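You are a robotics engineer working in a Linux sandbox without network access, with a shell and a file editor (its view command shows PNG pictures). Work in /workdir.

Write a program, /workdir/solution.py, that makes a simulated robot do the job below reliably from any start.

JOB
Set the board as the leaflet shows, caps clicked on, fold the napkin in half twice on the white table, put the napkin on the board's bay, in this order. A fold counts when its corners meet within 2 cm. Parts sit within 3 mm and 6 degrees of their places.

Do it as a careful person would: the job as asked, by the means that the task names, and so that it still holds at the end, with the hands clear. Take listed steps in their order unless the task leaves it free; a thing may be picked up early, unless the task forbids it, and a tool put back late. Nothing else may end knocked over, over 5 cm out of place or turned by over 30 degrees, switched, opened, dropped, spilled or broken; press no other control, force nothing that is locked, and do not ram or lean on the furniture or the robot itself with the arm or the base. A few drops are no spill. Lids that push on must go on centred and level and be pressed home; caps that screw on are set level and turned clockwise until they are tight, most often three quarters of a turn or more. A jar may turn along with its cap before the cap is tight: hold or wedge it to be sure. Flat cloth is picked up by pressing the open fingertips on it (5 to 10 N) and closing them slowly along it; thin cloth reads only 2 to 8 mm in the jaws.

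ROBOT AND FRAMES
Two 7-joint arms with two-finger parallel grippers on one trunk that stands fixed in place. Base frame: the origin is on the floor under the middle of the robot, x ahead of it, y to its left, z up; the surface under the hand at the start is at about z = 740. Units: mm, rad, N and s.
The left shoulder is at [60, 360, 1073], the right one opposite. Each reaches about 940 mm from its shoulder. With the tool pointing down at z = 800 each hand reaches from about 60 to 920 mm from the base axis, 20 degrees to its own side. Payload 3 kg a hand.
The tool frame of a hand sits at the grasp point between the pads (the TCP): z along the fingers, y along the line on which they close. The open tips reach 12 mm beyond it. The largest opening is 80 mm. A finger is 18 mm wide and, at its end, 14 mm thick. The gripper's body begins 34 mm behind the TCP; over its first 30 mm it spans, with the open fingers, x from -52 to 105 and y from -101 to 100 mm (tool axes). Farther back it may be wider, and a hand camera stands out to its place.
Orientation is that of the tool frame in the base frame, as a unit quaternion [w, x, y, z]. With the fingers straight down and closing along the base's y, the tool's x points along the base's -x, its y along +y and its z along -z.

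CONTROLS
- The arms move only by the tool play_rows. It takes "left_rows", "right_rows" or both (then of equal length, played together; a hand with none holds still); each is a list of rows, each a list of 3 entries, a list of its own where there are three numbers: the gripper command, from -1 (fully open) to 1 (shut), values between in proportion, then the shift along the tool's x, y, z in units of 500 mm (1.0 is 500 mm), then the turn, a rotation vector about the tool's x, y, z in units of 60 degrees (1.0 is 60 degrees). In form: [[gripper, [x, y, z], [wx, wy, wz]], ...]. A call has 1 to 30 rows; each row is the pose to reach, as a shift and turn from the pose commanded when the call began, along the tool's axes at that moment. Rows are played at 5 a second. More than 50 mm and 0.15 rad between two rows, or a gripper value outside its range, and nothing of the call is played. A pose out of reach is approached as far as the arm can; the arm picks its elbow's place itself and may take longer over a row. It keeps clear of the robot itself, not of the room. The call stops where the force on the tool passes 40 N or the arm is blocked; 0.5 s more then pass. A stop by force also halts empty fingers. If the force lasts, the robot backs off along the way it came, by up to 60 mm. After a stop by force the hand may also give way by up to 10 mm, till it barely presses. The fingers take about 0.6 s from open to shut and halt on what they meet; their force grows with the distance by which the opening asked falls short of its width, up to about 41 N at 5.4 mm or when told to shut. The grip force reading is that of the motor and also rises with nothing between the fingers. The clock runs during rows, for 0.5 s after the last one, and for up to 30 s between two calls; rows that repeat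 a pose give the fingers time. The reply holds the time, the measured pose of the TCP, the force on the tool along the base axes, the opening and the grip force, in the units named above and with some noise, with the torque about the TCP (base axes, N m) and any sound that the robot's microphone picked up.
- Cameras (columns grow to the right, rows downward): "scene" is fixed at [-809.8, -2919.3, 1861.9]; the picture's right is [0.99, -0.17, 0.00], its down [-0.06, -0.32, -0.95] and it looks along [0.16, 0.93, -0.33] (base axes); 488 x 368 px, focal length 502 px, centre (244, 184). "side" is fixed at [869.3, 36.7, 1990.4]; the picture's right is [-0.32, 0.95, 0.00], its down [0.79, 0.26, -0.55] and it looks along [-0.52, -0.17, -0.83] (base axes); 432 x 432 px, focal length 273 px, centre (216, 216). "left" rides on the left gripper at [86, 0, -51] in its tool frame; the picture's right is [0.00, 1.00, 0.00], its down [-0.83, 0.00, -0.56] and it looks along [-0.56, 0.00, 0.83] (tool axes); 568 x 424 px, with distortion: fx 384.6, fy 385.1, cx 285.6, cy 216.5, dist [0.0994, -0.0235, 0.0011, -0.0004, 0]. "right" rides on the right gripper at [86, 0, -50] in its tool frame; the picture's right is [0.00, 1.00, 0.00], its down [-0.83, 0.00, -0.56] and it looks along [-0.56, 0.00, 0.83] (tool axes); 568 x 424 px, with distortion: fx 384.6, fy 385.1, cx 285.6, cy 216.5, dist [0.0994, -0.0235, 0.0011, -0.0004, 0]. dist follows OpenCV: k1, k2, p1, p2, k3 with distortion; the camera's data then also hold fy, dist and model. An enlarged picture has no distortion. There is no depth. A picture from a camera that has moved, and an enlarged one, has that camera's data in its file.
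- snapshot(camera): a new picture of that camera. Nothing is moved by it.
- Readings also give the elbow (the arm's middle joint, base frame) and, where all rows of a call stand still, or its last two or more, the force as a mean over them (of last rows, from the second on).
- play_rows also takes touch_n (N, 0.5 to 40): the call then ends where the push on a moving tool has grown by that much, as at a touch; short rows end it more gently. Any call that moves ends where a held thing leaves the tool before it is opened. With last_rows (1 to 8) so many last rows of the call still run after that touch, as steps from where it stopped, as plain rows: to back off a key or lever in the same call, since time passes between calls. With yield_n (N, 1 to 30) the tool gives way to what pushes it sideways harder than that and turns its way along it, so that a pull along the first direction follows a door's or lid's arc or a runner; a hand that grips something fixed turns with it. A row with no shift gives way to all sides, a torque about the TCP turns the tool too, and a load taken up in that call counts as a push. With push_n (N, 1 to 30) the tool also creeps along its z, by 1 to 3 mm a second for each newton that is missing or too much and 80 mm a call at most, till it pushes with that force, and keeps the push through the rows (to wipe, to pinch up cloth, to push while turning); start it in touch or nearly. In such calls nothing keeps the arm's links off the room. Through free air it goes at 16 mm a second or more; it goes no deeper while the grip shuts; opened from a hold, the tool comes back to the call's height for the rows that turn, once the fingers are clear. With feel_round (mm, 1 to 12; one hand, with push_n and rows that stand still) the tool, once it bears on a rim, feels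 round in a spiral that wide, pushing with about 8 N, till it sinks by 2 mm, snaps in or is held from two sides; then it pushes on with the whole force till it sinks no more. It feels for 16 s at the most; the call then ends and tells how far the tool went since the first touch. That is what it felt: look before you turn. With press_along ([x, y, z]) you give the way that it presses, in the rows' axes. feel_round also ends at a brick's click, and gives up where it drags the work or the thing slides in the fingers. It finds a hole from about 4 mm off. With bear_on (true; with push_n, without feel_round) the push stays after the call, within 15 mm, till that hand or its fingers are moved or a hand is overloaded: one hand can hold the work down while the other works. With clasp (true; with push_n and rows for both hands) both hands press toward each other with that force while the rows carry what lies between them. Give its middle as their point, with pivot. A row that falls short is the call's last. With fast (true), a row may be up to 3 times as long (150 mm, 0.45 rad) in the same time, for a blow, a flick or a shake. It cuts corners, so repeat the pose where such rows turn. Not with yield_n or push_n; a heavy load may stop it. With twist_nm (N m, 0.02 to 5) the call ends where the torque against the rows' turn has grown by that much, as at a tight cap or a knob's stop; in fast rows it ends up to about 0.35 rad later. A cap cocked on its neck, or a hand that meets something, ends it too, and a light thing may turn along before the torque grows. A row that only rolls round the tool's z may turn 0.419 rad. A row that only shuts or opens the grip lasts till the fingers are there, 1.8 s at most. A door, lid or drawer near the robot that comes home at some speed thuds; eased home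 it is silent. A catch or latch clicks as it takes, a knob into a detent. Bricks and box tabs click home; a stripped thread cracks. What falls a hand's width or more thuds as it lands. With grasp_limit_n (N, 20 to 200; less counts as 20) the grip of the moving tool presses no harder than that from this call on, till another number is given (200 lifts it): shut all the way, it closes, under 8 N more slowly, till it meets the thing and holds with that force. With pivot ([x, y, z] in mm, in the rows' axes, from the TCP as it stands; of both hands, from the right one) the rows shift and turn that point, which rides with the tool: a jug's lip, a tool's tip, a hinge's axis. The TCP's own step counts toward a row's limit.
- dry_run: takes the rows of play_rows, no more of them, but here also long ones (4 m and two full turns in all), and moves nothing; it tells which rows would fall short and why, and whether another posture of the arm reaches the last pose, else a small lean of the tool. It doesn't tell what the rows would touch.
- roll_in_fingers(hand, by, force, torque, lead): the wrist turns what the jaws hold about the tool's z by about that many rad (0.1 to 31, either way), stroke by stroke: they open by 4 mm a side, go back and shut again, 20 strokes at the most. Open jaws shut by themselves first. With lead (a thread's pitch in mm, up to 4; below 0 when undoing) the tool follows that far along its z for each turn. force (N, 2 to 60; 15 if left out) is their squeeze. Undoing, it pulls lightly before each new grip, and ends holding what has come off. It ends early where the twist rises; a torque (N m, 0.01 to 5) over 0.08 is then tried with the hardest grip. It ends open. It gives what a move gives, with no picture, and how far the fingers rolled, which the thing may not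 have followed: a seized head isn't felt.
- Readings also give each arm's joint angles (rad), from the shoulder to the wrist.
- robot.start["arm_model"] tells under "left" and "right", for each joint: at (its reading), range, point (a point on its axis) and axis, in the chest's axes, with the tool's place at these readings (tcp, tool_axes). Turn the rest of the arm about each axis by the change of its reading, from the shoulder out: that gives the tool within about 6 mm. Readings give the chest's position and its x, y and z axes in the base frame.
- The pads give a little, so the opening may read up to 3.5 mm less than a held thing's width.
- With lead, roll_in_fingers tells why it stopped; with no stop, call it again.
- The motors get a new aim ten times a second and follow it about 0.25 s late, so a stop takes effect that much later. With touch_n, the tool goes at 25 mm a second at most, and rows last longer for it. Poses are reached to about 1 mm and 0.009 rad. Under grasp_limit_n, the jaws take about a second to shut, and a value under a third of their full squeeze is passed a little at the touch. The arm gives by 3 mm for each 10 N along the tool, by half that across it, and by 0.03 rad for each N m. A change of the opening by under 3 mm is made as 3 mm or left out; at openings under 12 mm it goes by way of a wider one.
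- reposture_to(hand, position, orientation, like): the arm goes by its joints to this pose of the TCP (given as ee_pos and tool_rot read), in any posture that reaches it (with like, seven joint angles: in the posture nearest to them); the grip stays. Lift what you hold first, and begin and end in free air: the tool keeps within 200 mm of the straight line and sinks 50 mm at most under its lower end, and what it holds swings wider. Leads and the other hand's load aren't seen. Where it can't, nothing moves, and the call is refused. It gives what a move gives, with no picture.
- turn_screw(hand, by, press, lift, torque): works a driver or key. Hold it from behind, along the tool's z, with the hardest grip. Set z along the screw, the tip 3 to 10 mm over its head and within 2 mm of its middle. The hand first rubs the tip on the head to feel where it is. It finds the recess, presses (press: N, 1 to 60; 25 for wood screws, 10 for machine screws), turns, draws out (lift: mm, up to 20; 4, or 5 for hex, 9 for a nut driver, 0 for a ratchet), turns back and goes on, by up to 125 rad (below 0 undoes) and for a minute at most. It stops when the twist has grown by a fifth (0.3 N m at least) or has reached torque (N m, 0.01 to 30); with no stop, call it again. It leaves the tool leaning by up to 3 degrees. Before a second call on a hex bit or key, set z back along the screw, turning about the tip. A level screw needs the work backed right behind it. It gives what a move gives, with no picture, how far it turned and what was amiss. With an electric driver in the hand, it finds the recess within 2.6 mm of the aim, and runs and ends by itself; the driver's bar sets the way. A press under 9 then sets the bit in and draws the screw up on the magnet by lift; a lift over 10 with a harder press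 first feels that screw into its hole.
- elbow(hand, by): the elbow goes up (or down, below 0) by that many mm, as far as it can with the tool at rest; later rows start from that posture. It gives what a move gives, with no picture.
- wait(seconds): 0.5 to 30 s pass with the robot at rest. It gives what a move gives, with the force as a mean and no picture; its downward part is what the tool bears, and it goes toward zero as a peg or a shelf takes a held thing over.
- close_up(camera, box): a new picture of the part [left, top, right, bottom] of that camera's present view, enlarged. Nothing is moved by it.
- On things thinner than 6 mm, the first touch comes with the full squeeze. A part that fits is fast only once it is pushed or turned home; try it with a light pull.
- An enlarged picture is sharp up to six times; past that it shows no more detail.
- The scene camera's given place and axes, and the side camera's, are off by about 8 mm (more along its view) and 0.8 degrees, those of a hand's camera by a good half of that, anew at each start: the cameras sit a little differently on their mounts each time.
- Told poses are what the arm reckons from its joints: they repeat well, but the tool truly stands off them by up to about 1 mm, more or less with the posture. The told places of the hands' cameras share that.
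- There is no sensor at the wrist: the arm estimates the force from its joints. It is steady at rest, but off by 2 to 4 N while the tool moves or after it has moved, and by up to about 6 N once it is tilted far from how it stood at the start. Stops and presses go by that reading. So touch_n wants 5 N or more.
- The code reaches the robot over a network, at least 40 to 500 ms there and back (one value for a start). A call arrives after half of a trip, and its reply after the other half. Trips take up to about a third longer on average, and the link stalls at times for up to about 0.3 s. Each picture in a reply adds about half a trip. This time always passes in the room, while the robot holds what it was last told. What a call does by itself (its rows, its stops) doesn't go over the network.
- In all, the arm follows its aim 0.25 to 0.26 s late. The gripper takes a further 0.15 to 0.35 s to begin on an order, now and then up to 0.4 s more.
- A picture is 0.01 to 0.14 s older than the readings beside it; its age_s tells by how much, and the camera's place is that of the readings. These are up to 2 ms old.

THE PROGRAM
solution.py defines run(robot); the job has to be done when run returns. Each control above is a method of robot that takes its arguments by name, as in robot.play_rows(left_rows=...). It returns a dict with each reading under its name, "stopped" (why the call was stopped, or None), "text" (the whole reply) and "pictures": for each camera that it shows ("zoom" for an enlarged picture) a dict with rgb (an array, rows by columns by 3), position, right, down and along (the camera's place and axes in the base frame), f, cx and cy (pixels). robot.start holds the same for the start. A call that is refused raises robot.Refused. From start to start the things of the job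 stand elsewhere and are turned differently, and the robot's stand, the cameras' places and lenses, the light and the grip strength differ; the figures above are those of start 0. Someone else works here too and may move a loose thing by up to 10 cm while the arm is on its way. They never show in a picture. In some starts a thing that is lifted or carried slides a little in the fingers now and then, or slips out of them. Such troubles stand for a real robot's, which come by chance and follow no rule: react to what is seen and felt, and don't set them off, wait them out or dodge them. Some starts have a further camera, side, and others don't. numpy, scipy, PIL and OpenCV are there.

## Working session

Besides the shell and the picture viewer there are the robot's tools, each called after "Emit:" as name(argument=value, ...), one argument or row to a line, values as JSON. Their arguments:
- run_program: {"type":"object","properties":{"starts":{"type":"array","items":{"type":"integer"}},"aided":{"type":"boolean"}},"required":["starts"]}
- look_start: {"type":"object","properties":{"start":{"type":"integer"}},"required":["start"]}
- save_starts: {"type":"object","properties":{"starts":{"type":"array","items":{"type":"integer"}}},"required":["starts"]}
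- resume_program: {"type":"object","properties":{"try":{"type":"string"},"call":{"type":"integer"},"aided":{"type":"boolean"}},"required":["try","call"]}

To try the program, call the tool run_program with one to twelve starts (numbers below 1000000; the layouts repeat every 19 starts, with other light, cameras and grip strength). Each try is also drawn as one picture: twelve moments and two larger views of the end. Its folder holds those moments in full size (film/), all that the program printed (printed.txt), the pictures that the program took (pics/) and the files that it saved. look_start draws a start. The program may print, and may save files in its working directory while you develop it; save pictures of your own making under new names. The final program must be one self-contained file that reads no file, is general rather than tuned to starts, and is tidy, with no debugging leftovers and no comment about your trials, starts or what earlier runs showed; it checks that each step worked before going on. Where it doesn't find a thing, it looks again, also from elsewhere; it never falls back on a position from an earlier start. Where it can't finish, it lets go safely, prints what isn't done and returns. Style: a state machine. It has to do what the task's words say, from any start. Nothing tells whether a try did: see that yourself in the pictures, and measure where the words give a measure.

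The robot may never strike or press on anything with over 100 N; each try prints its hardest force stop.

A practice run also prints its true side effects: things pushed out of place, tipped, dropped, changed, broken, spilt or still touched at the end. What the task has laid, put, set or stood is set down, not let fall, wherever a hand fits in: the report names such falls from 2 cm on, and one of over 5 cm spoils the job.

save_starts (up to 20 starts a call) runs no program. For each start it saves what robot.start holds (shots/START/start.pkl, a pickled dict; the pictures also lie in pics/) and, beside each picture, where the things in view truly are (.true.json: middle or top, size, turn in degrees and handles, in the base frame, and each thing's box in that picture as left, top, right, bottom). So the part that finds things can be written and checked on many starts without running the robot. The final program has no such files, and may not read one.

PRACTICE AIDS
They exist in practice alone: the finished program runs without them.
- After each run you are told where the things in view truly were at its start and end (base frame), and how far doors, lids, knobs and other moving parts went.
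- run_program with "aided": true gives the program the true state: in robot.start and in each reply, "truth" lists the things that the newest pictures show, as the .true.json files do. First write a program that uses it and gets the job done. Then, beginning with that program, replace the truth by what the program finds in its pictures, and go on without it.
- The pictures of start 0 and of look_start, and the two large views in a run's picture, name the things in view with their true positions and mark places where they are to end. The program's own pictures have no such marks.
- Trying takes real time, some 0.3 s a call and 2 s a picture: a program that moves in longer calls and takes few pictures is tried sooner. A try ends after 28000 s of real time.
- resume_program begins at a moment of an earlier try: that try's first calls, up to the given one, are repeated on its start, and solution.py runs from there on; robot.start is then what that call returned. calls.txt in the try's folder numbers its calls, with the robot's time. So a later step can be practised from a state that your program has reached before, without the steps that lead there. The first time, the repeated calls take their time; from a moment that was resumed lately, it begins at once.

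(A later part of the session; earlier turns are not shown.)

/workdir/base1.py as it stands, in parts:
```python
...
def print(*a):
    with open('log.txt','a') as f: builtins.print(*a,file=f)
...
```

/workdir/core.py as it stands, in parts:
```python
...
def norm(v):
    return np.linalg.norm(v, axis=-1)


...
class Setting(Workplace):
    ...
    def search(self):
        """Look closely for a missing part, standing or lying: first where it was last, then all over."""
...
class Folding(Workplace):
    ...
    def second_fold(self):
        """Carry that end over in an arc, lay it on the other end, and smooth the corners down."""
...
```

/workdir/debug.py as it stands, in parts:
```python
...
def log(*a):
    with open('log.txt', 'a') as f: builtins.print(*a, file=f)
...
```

```bash
cd /workdir; cat src/70_work.py; cat cs.py; cat st.sh
```

```text
# ---------------------------------------------------------------- the workplace

class Workplace:
    """What is known of the table, and the states that find it out. A state returns the next state."""

    def __init__(self, robot):
        self.arms = Arms(robot)
        self.mounts = {hand: np.zeros(7) for hand in HANDS}
        self.whites = {}
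        self.board = None
        self.surveyed = False
        self.fixed = []         # what stands about and is no part of the job
        self.places = {}        # where each part is known to be
        self.lost = {}          # where each missing part was last
        self.home = []          # the parts that are in their places
        self.napkin = None
        self.tries = Counter()

    def seat_of(self, part):
        """Where the part belongs."""
        if not part.host:
            return Place(on_board(self.board, *RECESSES[part.name][:2], part.seat_z), UP)
        foot = self.seat_of(PARTS[part.host]).foot
        if part.host in self.home:
            foot = foot + (self.places[part.host].foot - foot) * (1.0 if part.click_force else 0.5)
        return Place(vec(*foot[:2], part.seat_z), UP)

    def obstacles(self, without=None, seated=()):
        """All that is in the way, or will be once some more parts are seated."""
        found = [Obstacle(vec(0, 0), TABLE, radius=5000, caution=0.5)] + self.fixed
        if self.board is not None:
            found += board_obstacles(self.board)
        if self.napkin:
            found.append(Obstacle(self.napkin.middle, TABLE + 35, self.napkin.size / 2, self.napkin.angle))
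        for name, place in (self.places | {part.name: self.seat_of(part) for part in seated}).items():
            if name != without:
                found += part_obstacles(PARTS[name], place)
        return found + [Obstacle(point, BOARD_TOP + PARTS[name].height, radius=130)
                        for name, point in self.lost.items() if name != without and name not in self.places]

    def park(self, hand):
        arms, goal = self.arms, PARKED[hand]
        if norm(arms.pose(hand)[:2] - goal[:2]) > 30:
            way = route(hand, arms.pose(hand), goal, hand_points(OPEN), self.obstacles(), 0)
            if arms.twist(hand) < 1.4 or arms.can_follow(hand, way):
                arms.move(hand, *way)
            else:
                heights = [at_height(arms.pose(hand), z) for z in np.arange(goal[2], TABLE + 190, -25)]
                arms.move(hand, next((pose for pose in heights if arms.can_follow(hand, [pose])), heights[-1]))
                arms.untwist(hand, goal)
        if arms.twist(hand) > 0.7:
            arms.untwist(hand, goal)

    def make_room(self, hand):
        """Get the other hand out of the way, and this arm out of a twisted posture."""
        self.park(other(hand))
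        if self.arms.twist(hand) > 1.4:
            self.park(hand)

    def travel(self, hand, goal):
        """Take the empty hand up as far as need be, across, and down to the goal."""
        self.make_room(hand)
        self.arms.openings[hand] = OPEN
        self.arms.move(hand, *route(hand, self.arms.pose(hand), goal, hand_points(OPEN), self.obstacles(), 0), goal)

    def view(self, hand, box=None):
        return View(self.arms.picture(hand, box), self.mounts[hand])

    def look_from(self, hand, pose):
        self.travel(hand, pose)
        self.arms.settle(hand)
        return self.view(hand)

    def look(self, hand, point, height, yaw=0.0):
        """A picture of a point of the table from that height, as steeply as the arm can reach."""
        poses = []
        for tilt in range(-25, 26, 5):
            eye = vec(*point[:2], TABLE + height) - height * np.tan(np.radians(CAMERA_SLANT + tilt - 4)) * level(yaw)
            poses.append(pose_of(eye - axes_of(pose_of(eye, yaw, tilt)) @ CAMERA, yaw, tilt))
        return self.look_from(hand, min(poses, key=lambda pose: strain(hand, pose, 30) + pose[4] / 100))

    def find_board(self):
        arms = self.arms
        for hand in HANDS:
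            arms.move(hand, at_height(arms.pose(hand), max(arms.pose(hand)[2], 1060)))
        arms.follow({hand: [at_height(PARKED[hand], 1080)] for hand in HANDS})
        pictures = []
        for points in ([(450, -150), (690, -100)], [(450, 200), (690, 200)], [(450, -450), (690, -450)]):
            pictures += [self.look(nearer_hand(point), point, 440).picture for point in points]
            views = [View(picture, np.zeros(7)) for picture in pictures]
            rough, score = search_board(views)
            if score > 0.35 and fit_board(views[-2:], rough, np.zeros(7))[2] > 0.5:
                self.board = rough
                return self.calibrate
        raise Failed("the board is not to be seen")

    def calibrate(self):
        """Find how each hand's camera sits, from pictures of the board taken from all round."""
        for hand, side in (("left", 1), ("right", -1)):
            middle = on_board(self.board, -30, 40 * side, TABLE + 190)
            views = [self.look(hand, on_board(self.board, -60, 30 * side), 380)]
            for angle in (-130, -40, 50):
                views.append(self.look_from(hand, pose_of(middle, arm_heading(hand, middle) + side * angle)))
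            views.append(self.look(hand, on_board(self.board, 70, 0), 290))
            board, mount, share = fit_board(views, self.board, np.zeros(7))
            if share < 0.55:
                raise Failed(f"the {hand} camera does not agree with the board")
            self.board, self.mounts[hand] = board, mount
            self.whites[hand] = table_colour(views, board)
        return self.survey

    def search_area(self):
        return self.board[0] + np.arange(-230, 400, 1.5), self.board[1] + np.arange(-255, 640, 1.5)

    def survey(self):
        """Find the loose parts and what else stands on the table."""
        hands, views = [], []
        for name in self.home:
            self.places[name] = self.seat_of(PARTS[name])
        rounds = [[("right", -70, -120), ("right", 160, -120), ("right", 190, 60),
                   ("left", 180, 220), ("left", 160, 440), ("left", -70, 320)],
                  [("left", 60, 330), ("left", 280, 330), ("left", -100, 500), ("left", 250, 560),
                   ("right", 40, -220), ("right", 280, -200), ("right", -160, -220)]]
        for stops, height in zip(rounds, (420, 370)):
            for hand, x, y in stops:
                hands.append(hand)
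                views.append(self.look(hand, on_board(self.board, x, y), height))
            whites = [self.whites[hand] for hand in hands]
            if all([self.spot(part, views, whites) for part in PARTS.values() if part.name not in self.home]):
                break
        xs, ys = self.search_area()
        foot, spare = leaflet_foot(views, self.board), 6
        if foot is None:
            farthest = [p.foot[0] + 45 for p in self.places.values() if abs(p.foot[1] - self.board[1] - 25) < 200]
            foot, spare = vec(max([self.board[0] + 200, *farthest]), self.board[1] + 55, 0), 55
        bottles = Obstacle(on_board(self.board, 0, -800), TABLE + 108, (600, 490), self.board[2])
        neighbour = leaflet_obstacle(vec(*on_board(self.board, 295, -520)[:2], 0), 5)
        self.fixed = [leaflet_obstacle(foot, spare), neighbour, bottles]
        self.fixed += coloured_obstacles(views, whites, "green", xs, ys, TABLE + 35, 3000)
        self.fixed += coloured_obstacles(views, whites, "black", xs[xs > self.board[0] - 190],
                                         ys[ys > self.board[1] + 110], TABLE + 12, 2000)
        self.surveyed = True
        return self.choose

    def spot(self, part, views, whites):
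        """Note where a loose part stands, if the pictures show it."""
        found = []
        for view, white in zip(views, whites):
            for score, foot in sightings(view, white, part, *self.search_area()):
                off_board = (abs(in_board_axes(self.board, foot)) > BOARD_HALF + 5).any()
                if score > 0.1 and off_board and not self.taken(view, part, Place(foot, UP)):
                    found.append((score, foot))
        if found:
            self.places[part.name] = Place(max(found, key=lambda sighting: sighting[0])[1], UP)
        return bool(found)

    def taken(self, view, part, place):
        """Whether what shows at that place is the atomiser's gilt top rather than the cap."""
        if part.name != "cap" or "atomiser" not in self.places:
            return False
        top = self.places["atomiser"].point(68)
        return norm(view.project(place.point(part.height / 2)) - view.project(top)) < 16 * view.scale(top)

    def lose(self, part, near):
        self.places.pop(part.name, None)
        self.lost[part.name] = near


# cloth summary: python cs.py RUN [-v]
import sys,glob,re,numpy as np
for d in sorted(glob.glob('runs/'+sys.argv[1]+'*')):
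    out=[]; par=''; prev=''; cur=''; fresh=False
    for l in open(d+'/log.txt'):
        if l.startswith('PARAM'): par=l[6:].strip().replace("'",'').replace(': ','=').replace(' ','')
        elif l.startswith('STATE'): prev,cur=cur,l.split()[1]; fresh=True
        elif l.startswith('PROBE'): prev=l.split()[1]; fresh=2
        elif l.startswith('  SHOT') and '[[' in l and (cur=='look_at_napkin' and fresh or fresh==2):
            fresh=False
            C=np.array(eval(l[l.index('[['):l.index(']]')+2]))
            sp=max(np.linalg.norm(a-b) for a in C for b in C)
            if sp>300: continue
            if sp>200: sp=min(max(np.linalg.norm(C[0]-C[3]),np.linalg.norm(C[1]-C[2])),max(np.linalg.norm(C[0]-C[1]),np.linalg.norm(C[3]-C[2]))); out.append('%s:%d'%(prev[:4],sp)); continue
            out.append('%s:%d'%(prev[:4],sp)+(str((C-C[2])[[0,1,3],:2].tolist()).replace(' ','').replace('],[',' ')[1:-1] if '-v' in sys.argv else ''))
        elif l.startswith('NOTE pinch'): out.append('w='+(l[l.index('['):].strip().replace(' ','') if 'middle' in l else l.split()[-1]))
        elif l.startswith('FAIL'): out.append('X'+l[l.index("')")+2:].strip().replace(' ','') if 'did not take' in l else 'FAIL('+l[l.index('(')+2:][:36].strip()+')')
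        elif 'STOP' in l and 'push on a moving' not in l and ('pinch' in cur or 'fold' in cur or 'napkin' in cur or 'drag' in cur): out.append('!'+('L' if 'left the' in l else 'F' if 'its limit' in l else l[l.index('STOP'):][:40].strip()))
    n=int(d.split('start')[1]); print(n,'L%d'%(n%19),par,' '.join(out))
#!/bin/bash
# st.sh RUNPREFIX [regex]
for d in runs/$1*; do echo "== $d"; grep -E "${2:-NOTE|FAIL|>}" $d/log.txt | cut -c1-${3:-200}; done
```

```bash
cd /workdir; cat c1.py; python c1.py 039 040 041 042 2>&1 | tail -70
```

```text
# fold-1 corner offsets and end-sweep readings
import sys,glob,re,numpy as np
np.set_printoptions(suppress=True,precision=1,linewidth=200)
for d in sorted(sum((glob.glob('runs/'+a+'*') for a in sys.argv[1:]),[])):
    L=open(d+'/log.txt').read()
    if 'STATE first_fold' not in L: continue
    w=re.findall(r'NOTE pinch_middle \w+ (\[.*\])',L)[-1]
    S=L[L.index('STATE first_fold'):]
    m=re.search(r'look_at_napkin.*?(\[\[.*\]\])',S); C=np.array(eval(m[1]))
    i=S.find('STATE pinch_end'); E=S[i:S.find('STATE',i+5)]
    pr=re.findall(r"push_n.*?l (\[.*?\]) F=(\[.*?\]) T=(\[.*?\]) w=([\d.]+) gf=([\d.]+)",E)
    print(d[5:8],d[-3:],w,'L',C[3]-C[0],'R',C[2]-C[1],'| z',[eval(p[0])[2] for p in pr],'Tx',[eval(p[2])[0] for p in pr],'w',[p[3] for p in pr[1:]],'!L' if 'left the' in E else '')
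039 709 [2.2, 2.0] L [-1 -2  1] R [2 2 1] | z [753.2, 753.6, 753.7] Tx [0.03, -0.09, -0.16] w ['11.8', '5.3'] 
039 720 [2.3, 2.3] L [-1 -2  1] R [ 2 -1  1] | z [752.9, 753.4, 753.4] Tx [-0.09, 0.14, 0.1] w ['11.8', '5.3'] 
039 722 [2.2, 2.5] L [-5  0  2] R [7 0 0] | z [753.3, 753.6, 753.6] Tx [-0.12, 0.18, 0.17] w ['11.9', '6.1'] 
039 727 [2.4, 2.4] L [-3  1  1] R [5 1 1] | z [753.5, 753.7, 753.8] Tx [0.12, -0.08, -0.12] w ['11.7', '5.4'] 
039 728 [2.4, 2.4] L [-2 -3  1] R [2 0 1] | z [753.0, 753.5, 753.6] Tx [-0.21, -0.19, -0.11] w ['11.9', '6.0'] 
039 729 [2.4, 2.1] L [28 -6  0] R [ 3 -3  1] | z [753.0, 753.6, 753.3, 753.0] Tx [-0.26, -0.08, -0.17, 0.09] w ['11.6', '4.1', '60.3'] !L
039 739 [2.0, 2.0] L [-2 -1  1] R [5 1 1] | z [753.0, 753.4, 753.4] Tx [-0.11, -0.08, 0.04] w ['9.9', '5.5'] 
039 741 [2.9, 2.4] L [-2 -3  1] R [2 1 0] | z [753.1, 753.5, 753.5] Tx [0.05, 0.01, 0.13] w ['11.5', '5.4'] 
039 746 [3.2, 2.5] L [-2 -2  1] R [2 0 1] | z [753.3, 753.5, 753.6] Tx [0.05, 0.05, 0.14] w ['11.2', '5.5'] 
039 748 [2.1, 2.4] L [29 -5  0] R [ 5 -1  1] | z [753.5, 753.7, 753.8, 753.4] Tx [0.17, -0.01, -0.02, 0.19] w ['13.5', '4.5', '60.9'] 
040 762 [2.1, 2.1] L [-1 -3  1] R [3 2 1] | z [753.1, 753.6, 753.7] Tx [0.13, 0.07, 0.16] w ['11.5', '5.5'] 
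040 765 [2.0, 2.2] L [-1 -2  1] R [4 3 1] | z [752.8, 753.3, 753.3] Tx [-0.21, 0.07, 0.02] w ['12.9', '5.3'] 
040 767 [4.3, 2.0] L [-3  1  1] R [10  3  0] | z [753.4, 753.6, 753.6] Tx [0.16, -0.02, -0.05] w ['12.5', '5.9'] 
040 770 [4.3, 2.4] L [-5  0  1] R [6 1 1] | z [753.1, 753.5, 753.6] Tx [-0.11, 0.02, -0.04] w ['11.8', '5.5'] 
040 778 [2.3, 2.1] L [-1 -2  1] R [3 1 1] | z [753.1, 753.5, 753.6] Tx [-0.18, -0.18, -0.1] w ['12.0', '5.3'] 
041 761 [2.1, 2.1] L [-1 -2  1] R [6 0 1] | z [753.4, 753.6, 753.6] Tx [0.32, 0.38, 0.3] w ['11.5', '5.3'] 
041 763 [3.8, 2.0] L [-3 -1  1] R [3 0 1] | z [753.5, 753.6, 753.6] Tx [0.09, -0.02, -0.09] w ['11.8', '5.5'] 
041 764 [2.0, 2.0] L [-3  0  1] R [4 2 1] | z [753.2, 753.6, 753.7] Tx [-0.14, 0.32, 0.18] w ['12.0', '5.6'] 
041 766 [2.0, 2.0] L [-2 -2  1] R [4 1 1] | z [752.9, 753.3, 753.4] Tx [0.23, -0.25, -0.08] w ['11.7', '5.3'] 
041 769 [4.0, 2.0] L [-3  1  1] R [8 2 0] | z [753.2, 753.5, 753.7] Tx [-0.28, -0.01, -0.1] w ['11.8', '5.6'] 
041 771 [4.0, 2.2] L [-2  1  0] R [11  2  0] | z [753.3, 753.6, 753.7] Tx [-0.18, -0.02, -0.17] w ['12.6', '5.8'] 
041 772 [3.4, 4.2] L [-3  1  1] R [6 3 1] | z [753.6, 753.8, 753.9] Tx [-0.1, -0.18, -0.18] w ['10.6', '5.3'] 
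041 773 [3.7, 1.9] L [-2  1  1] R [7 2 1] | z [753.5, 753.8, 753.8] Tx [-0.13, 0.11, 0.2] w ['12.1', '5.6'] 
041 776 [2.1, 2.3] L [-2  0  1] R [4 0 1] | z [753.5, 753.9, 753.9] Tx [0.32, 0.21, 0.14] w ['11.7', '5.5'] 
042 779 [2.2, 2.2] L [-3 -1  1] R [4 0 1] | z [753.1, 753.2, 753.3] Tx [0.11, 0.12, 0.04] w ['11.8', '5.8'] 
042 784 [2.1, 2.3] L [-4  0  1] R [7 2 1] | z [753.0, 753.6, 753.7] Tx [-0.21, -0.17, -0.16] w ['11.7', '5.7'] 
042 785 [3.8, 4.2] L [-3 -1  1] R [5 0 1] | z [753.1, 753.9, 753.7] Tx [0.07, -0.19, -0.28] w ['11.8', '5.4'] !L
042 796 [3.9, 2.0] L [-3  2  1] R [9 2 1] | z [752.7, 753.0, 753.0] Tx [0.19, -0.08, -0.07] w ['12.0', '6.2'] 
042 798 [2.0, 2.0] L [-5 -2  1] R [ 5 -2  1] | z [753.1, 753.6, 753.7] Tx [0.29, 0.08, 0.26] w ['12.5', '7.5'] 
042 803 [1.9, 1.9] L [-1 -1  1] R [5 1 1] | z [753.6, 754.0, 754.3] Tx [-0.24, -0.13, -0.03] w ['12.2', '5.7'] !L
042 804 [2.0, 3.9] L [-1  0  1] R [7 1 0] | z [752.9, 753.3, 753.4, 753.2] Tx [0.0, -0.09, -0.1, -0.03] w ['12.0', '4.2', '60.2'] 
042 815 [2.2, 2.2] L [-2  2  1] R [8 2 1] | z [752.9, 753.2, 753.3, 753.1] Tx [0.01, 0.08, 0.07, 0.24] w ['11.9', '4.3', '60.2'] 
042 817 [4.2, 2.1] L [0 4 2] R [23  6  0] | z [753.0, 753.5, 753.6] Tx [-0.14, -0.05, -0.1] w ['11.7', '5.5'] 
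042 822 [2.4, 1.9] L [-1 -3  1] R [2 0 1] | z [753.1, 753.3, 753.3] Tx [-0.09, 0.06, 0.04] w ['11.6', '5.4'] 
042 823 [1.9, 4.4] L [-3  0  1] R [6 0 0] | z [753.2, 753.6, 753.7] Tx [0.38, 0.06, 0.06] w ['12.2', '5.5'] 
042 834 [2.2, 2.2] L [-2 -2  1] R [3 2 1] | z [753.3, 753.6, 753.7] Tx [0.03, -0.09, 0.0] w ['12.5', '5.8'] 
```

```bash
cd /workdir; cat cv.py; for s in 804 815; do echo == $s; grep -n -E "STATE|SHOT|push_n|FAIL" runs/042*start$s/log.txt | sed -n '/first_fold/,$p' | cut -c1-230 | head -32; done
```

```text
# crops of cloth pictures with true corners: python cv.py scale RUN:n ...
from sn import *
ims=[]
for a in sys.argv[2:]:
    r,n=a.split(':'); o=snap(r,int(n)); v=view_of(o); s=float(sys.argv[1])
    C=np.array([t for t in o['truth'] if t['name']=='napkin'][0]['own_corners']); m=np.array([t for t in o['truth'] if t['name']=='napkin'][0]['centre'])
    im=canvas(v,s); im=np.uint8(255*(im/255.)**0.6)
    for c,col in zip(C,[(255,255,0),(0,255,0),(0,255,255),(0,0,255)]): cv2.circle(im,tuple(np.int32(v.project(c)*s)),2,col,-1)
    p=np.int32(v.project(m)*s); h=int(150*s); im=cv2.copyMakeBorder(im,h,h,h,h,0)[p[1]:p[1]+2*h,p[0]:p[0]+2*h]
    ims.append(label(im.copy(),a[-6:]))
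sheet(ims,3)
== 804
66:STATE first_fold  t=118 real=174
71:STATE look_at_napkin  t=130 real=215
75:  SHOT 16 left look_at_napkin [[560, 210, 741], [558, -50, 741], [565, -49, 741], [559, 210, 742]]
77:STATE pinch_end  t=140 real=228
81:  SHOT 17 left pinch_end [[560, 210, 741], [558, -50, 741], [565, -49, 741], [559, 210, 742]]
83:  t=149.4 [4] {'push_n': 8, 'grasp_limit_n': 200} l [495.7, 185.2, 752.9] F=[-1.5, 1.5, 7.4] T=[0.0, 0.03, -0.03] w=52.9 gf=0.1
84:  t=153.9 [16] {'push_n': 8} l [497.6, 164.6, 753.3] F=[1.4, 2.6, 6.8] T=[-0.09, 0.15, 0.02] w=12.0 gf=0.1
85:  t=155.5 [2] {'push_n': 8, 'grasp_limit_n': 200} l [497.4, 165.1, 753.4] F=[2.0, 1.6, 6.9] T=[-0.1, 0.13, -0.05] w=4.2 gf=23.8
86:  t=158.7 [10] {'push_n': 5} l [496.3, 186.6, 753.2] F=[-0.4, -5.2, 5.3] T=[-0.03, 0.15, -0.09] w=60.2 gf=0.0
87:FAIL pinch_end Failed('the fingers did not take both layers cleanly') (4.2,)
88:STATE recover  t=159 real=277
91:STATE look_at_napkin  t=163 real=286
94:  SHOT 18 left look_at_napkin [[554, 194, 741], [559, -60, 741], [565, -60, 741], [555, 192, 757]]
96:STATE pinch_end  t=167 real=291
100:  SHOT 19 left pinch_end [[554, 194, 741], [559, -60, 741], [565, -60, 741], [555, 192, 757]]
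102:  t=177.0 [4] {'push_n': 8, 'grasp_limit_n': 200} l [495.1, 170.2, 752.9] F=[-0.9, 2.1, 8.1] T=[-0.26, 0.24, -0.04] w=52.6 gf=0.0
103:  t=181.6 [16] {'push_n': 8} l [496.3, 150.4, 753.5] F=[0.1, 3.4, 8.8] T=[-0.29, 0.0, 0.01] w=13.4 gf=7.5
104:  t=183.7 [2] {'push_n': 8, 'grasp_limit_n': 200} l [496.2, 150.3, 753.6] F=[0.7, 2.8, 6.0] T=[-0.18, -0.03, -0.05] w=11.2 gf=33.9
105:  t=186.5 [10] {'push_n': 5} l [494.8, 171.6, 753.3] F=[0.1, -6.7, 7.7] T=[0.23, 0.16, -0.05] w=59.9 gf=0.1
106:FAIL pinch_end Failed('the fingers did not take both layers cleanly') (11.2,)
107:STATE recover  t=186 real=342
110:STATE look_at_napkin  t=190 real=351
113:  SHOT 20 left look_at_napkin [[554, 193, 741], [559, -65, 741], [566, -64, 741], [554, 190, 750]]
115:STATE pinch_end  t=195 real=358
119:  SHOT 21 left pinch_end [[554, 193, 741], [559, -65, 741], [566, -64, 741], [554, 190, 750]]
121:  t=204.6 [4] {'push_n': 8, 'grasp_limit_n': 200} l [494.1, 167.4, 753.1] F=[-2.5, 1.0, 9.3] T=[-0.04, 0.17, 0.08] w=52.9 gf=0.2
122:  t=209.1 [16] {'push_n': 8} l [495.0, 146.1, 753.4] F=[-0.2, 1.4, 7.6] T=[-0.23, 0.1, 0.01] w=12.9 gf=6.8
123:  t=210.8 [2] {'push_n': 8, 'grasp_limit_n': 200} l [495.0, 146.3, 753.5] F=[0.9, 2.3, 6.5] T=[-0.17, 0.08, -0.04] w=10.9 gf=24.1
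124:  t=213.6 [10] {'push_n': 5} l [494.3, 169.3, 753.1] F=[0.8, -3.1, 5.4] T=[-0.17, 0.19, 0.12] w=61.3 gf=0.1
125:FAIL pinch_end Failed('the fingers did not take both layers cleanly') (10.9,)
126:STATE recover  t=214 real=410
129:STATE look_at_napkin  t=217 real=421
== 815
90:STATE first_fold  t=168 real=279
95:STATE look_at_napkin  t=182 real=322
99:  SHOT 19 left look_at_napkin [[539, 211, 741], [535, -49, 741], [543, -47, 742], [537, 213, 742]]
101:STATE pinch_end  t=192 real=335
105:  SHOT 20 left pinch_end [[539, 211, 741], [535, -49, 741], [543, -47, 742], [537, 213, 742]]
107:  t=201.8 [4] {'push_n': 8, 'grasp_limit_n': 200} l [476.5, 187.6, 752.9] F=[-2.0, 1.7, 8.3] T=[0.01, 0.28, 0.21] w=52.9 gf=0.2
108:  t=205.8 [16] {'push_n': 8} l [477.9, 167.1, 753.2] F=[-0.4, 3.0, 8.8] T=[0.08, 0.18, -0.06] w=11.9 gf=4.2
109:  t=207.2 [2] {'push_n': 8, 'grasp_limit_n': 200} l [477.8, 167.3, 753.3] F=[-1.0, 1.9, 10.5] T=[0.07, 0.07, -0.03] w=4.3 gf=21.2
110:  t=210.2 [10] {'push_n': 5} l [476.9, 189.1, 753.1] F=[-0.4, -5.3, 6.3] T=[0.24, -0.14, 0.13] w=60.2 gf=0.0
111:FAIL pinch_end Failed('the fingers did not take both layers cleanly') (4.3,)
112:STATE recover  t=210 real=387
115:STATE look_at_napkin  t=214 real=396
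118:  SHOT 21 left look_at_napkin [[533, 199, 741], [536, -59, 741], [544, -57, 742], [532, 199, 749]]
120:STATE pinch_end  t=219 real=403
124:  SHOT 22 left pinch_end [[533, 199, 741], [536, -59, 741], [544, -57, 742], [532, 199, 749]]
126:  t=228.8 [4] {'push_n': 8, 'grasp_limit_n': 200} l [473.1, 173.9, 752.9] F=[-1.4, 1.1, 8.2] T=[-0.05, 0.19, 0.1] w=52.9 gf=0.0
127:  t=233.3 [16] {'push_n': 8} l [474.3, 153.8, 753.3] F=[1.7, 1.0, 7.5] T=[0.07, 0.15, 0.12] w=11.9 gf=0.0
128:  t=235.6 [2] {'push_n': 8, 'grasp_limit_n': 200} l [473.4, 153.8, 753.6] F=[0.8, 1.2, 1.6] T=[-0.11, 0.26, 0.12] w=3.2 gf=28.9 STOP stopped in row 2 (left hand): the held thing left the tool; the commanded pose is now the mea
129:  t=238.8 [10] {'push_n': 5} l [473.4, 176.6, 753.0] F=[-0.1, -3.7, 4.7] T=[0.11, -0.01, -0.09] w=60.2 gf=0.1
130:FAIL pinch_end Failed('the fingers did not take both layers cleanly') (3.2,)
131:STATE recover  t=239 real=454
134:STATE look_at_napkin  t=243 real=464
137:  SHOT 23 left look_at_napkin [[533, 189, 741], [538, -70, 741], [545, -68, 742], [524, 188, 743]]
139:STATE pinch_end  t=247 real=469
143:  SHOT 24 left pinch_end [[533, 189, 741], [538, -70, 741], [545, -68, 742], [524, 188, 743]]
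145:  t=256.8 [4] {'push_n': 8, 'grasp_limit_n': 200} l [472.2, 160.5, 753.0] F=[-2.2, 1.8, 7.0] T=[-0.07, -0.09, -0.01] w=52.7 gf=0.2
146:  t=260.9 [16] {'push_n': 8} l [473.2, 140.9, 753.6] F=[1.4, 1.4, -0.3] T=[-0.04, 0.19, 0.09] w=11.6 gf=0.1 STOP stopped in row 16 (left hand): the held thing left the tool; the commanded pose is now the measured one
147:  t=263.1 [2] {'push_n': 8, 'grasp_limit_n': 200} l [473.9, 140.5, 753.5] F=[-1.3, 0.9, 7.3] T=[-0.06, 0.18, 0.08] w=5.1 gf=6.2
149:STATE second_fold  t=263 real=507
156:  t=284.5 [4] {'push_n': 5} l [530.4, -52.7, 754.9] F=[-0.8, 0.6, 6.6] T=[0.11, 0.33, 0.11] w=30.2 gf=0.1
158:STATE look_at_napkin  t=287 real=576
161:  SHOT 25 left look_at_napkin [[547, -67, 744], [538, -72, 741], [546, -69, 742], [538, -82, 743]]
```

```bash
cd /workdir; python - <<'E'
import glob,re
for d in sorted(sum((glob.glob('runs/0%d*'%a) for a in range(36,43)),[])):
    try: L=open(d+'/log.txt').read()
    except: continue
    out=[]
    for m in re.finditer('STATE pinch_end',L):
        E=L[m.start():L.find('STATE',m.start()+5)]
        pr=re.findall(r"\[2\] \{'push_n': 8, 'grasp_limit_n': 200\}.*w=([\d.]+) gf=([\d.]+)",E)
        if pr: out.append('/'.join(pr[-1]))
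    m=re.search(r'STATE second_fold.*?look_at_napkin (\[\[.*?\]\])',L,re.S); sp=''
    if m:
        import numpy as np
        C=np.array(eval(m[1])); sp=int(max(np.linalg.norm(a-b) for a in C for b in C))
    if out: print(d[5:8],d.split('start')[1],' '.join(out),sp,end=' | ')
E
```

```text
040 762 5.5/6.1 9 | 040 765 5.3/4.9 6 | 040 767 5.9/5.8 12 | 040 770 5.5/7.6 10 | 040 778 5.3/8.9 8 | 041 761 5.3/6.5 9 | 041 763 5.5/6.8 11 | 041 764 5.6/5.3 11 | 041 766 5.3/8.9 8 | 041 769 5.6/5.2 11 | 041 771 5.8/8.5 10 | 041 772 5.3/7.6 9 | 041 773 5.6/5.8 6 | 041 776 5.5/5.8 11 | 042 779 5.8/4.8 12 | 042 784 5.7/10.0 7 | 042 785 5.4/5.3 8 | 042 796 6.2/6.8 11 | 042 798 7.5/14.8 15 | 042 803 5.7/2.9 8 | 042 804 4.2/23.8 11.2/33.9 10.9/24.1 10.4/26.8  | 042 815 4.3/21.2 3.2/28.9 5.1/6.2 17 | 042 817 5.5/6.8 22 | 042 822 5.4/6.3 10 | 042 823 5.5/9.1 7 | 042 834 5.8/7.6 6 | 
```

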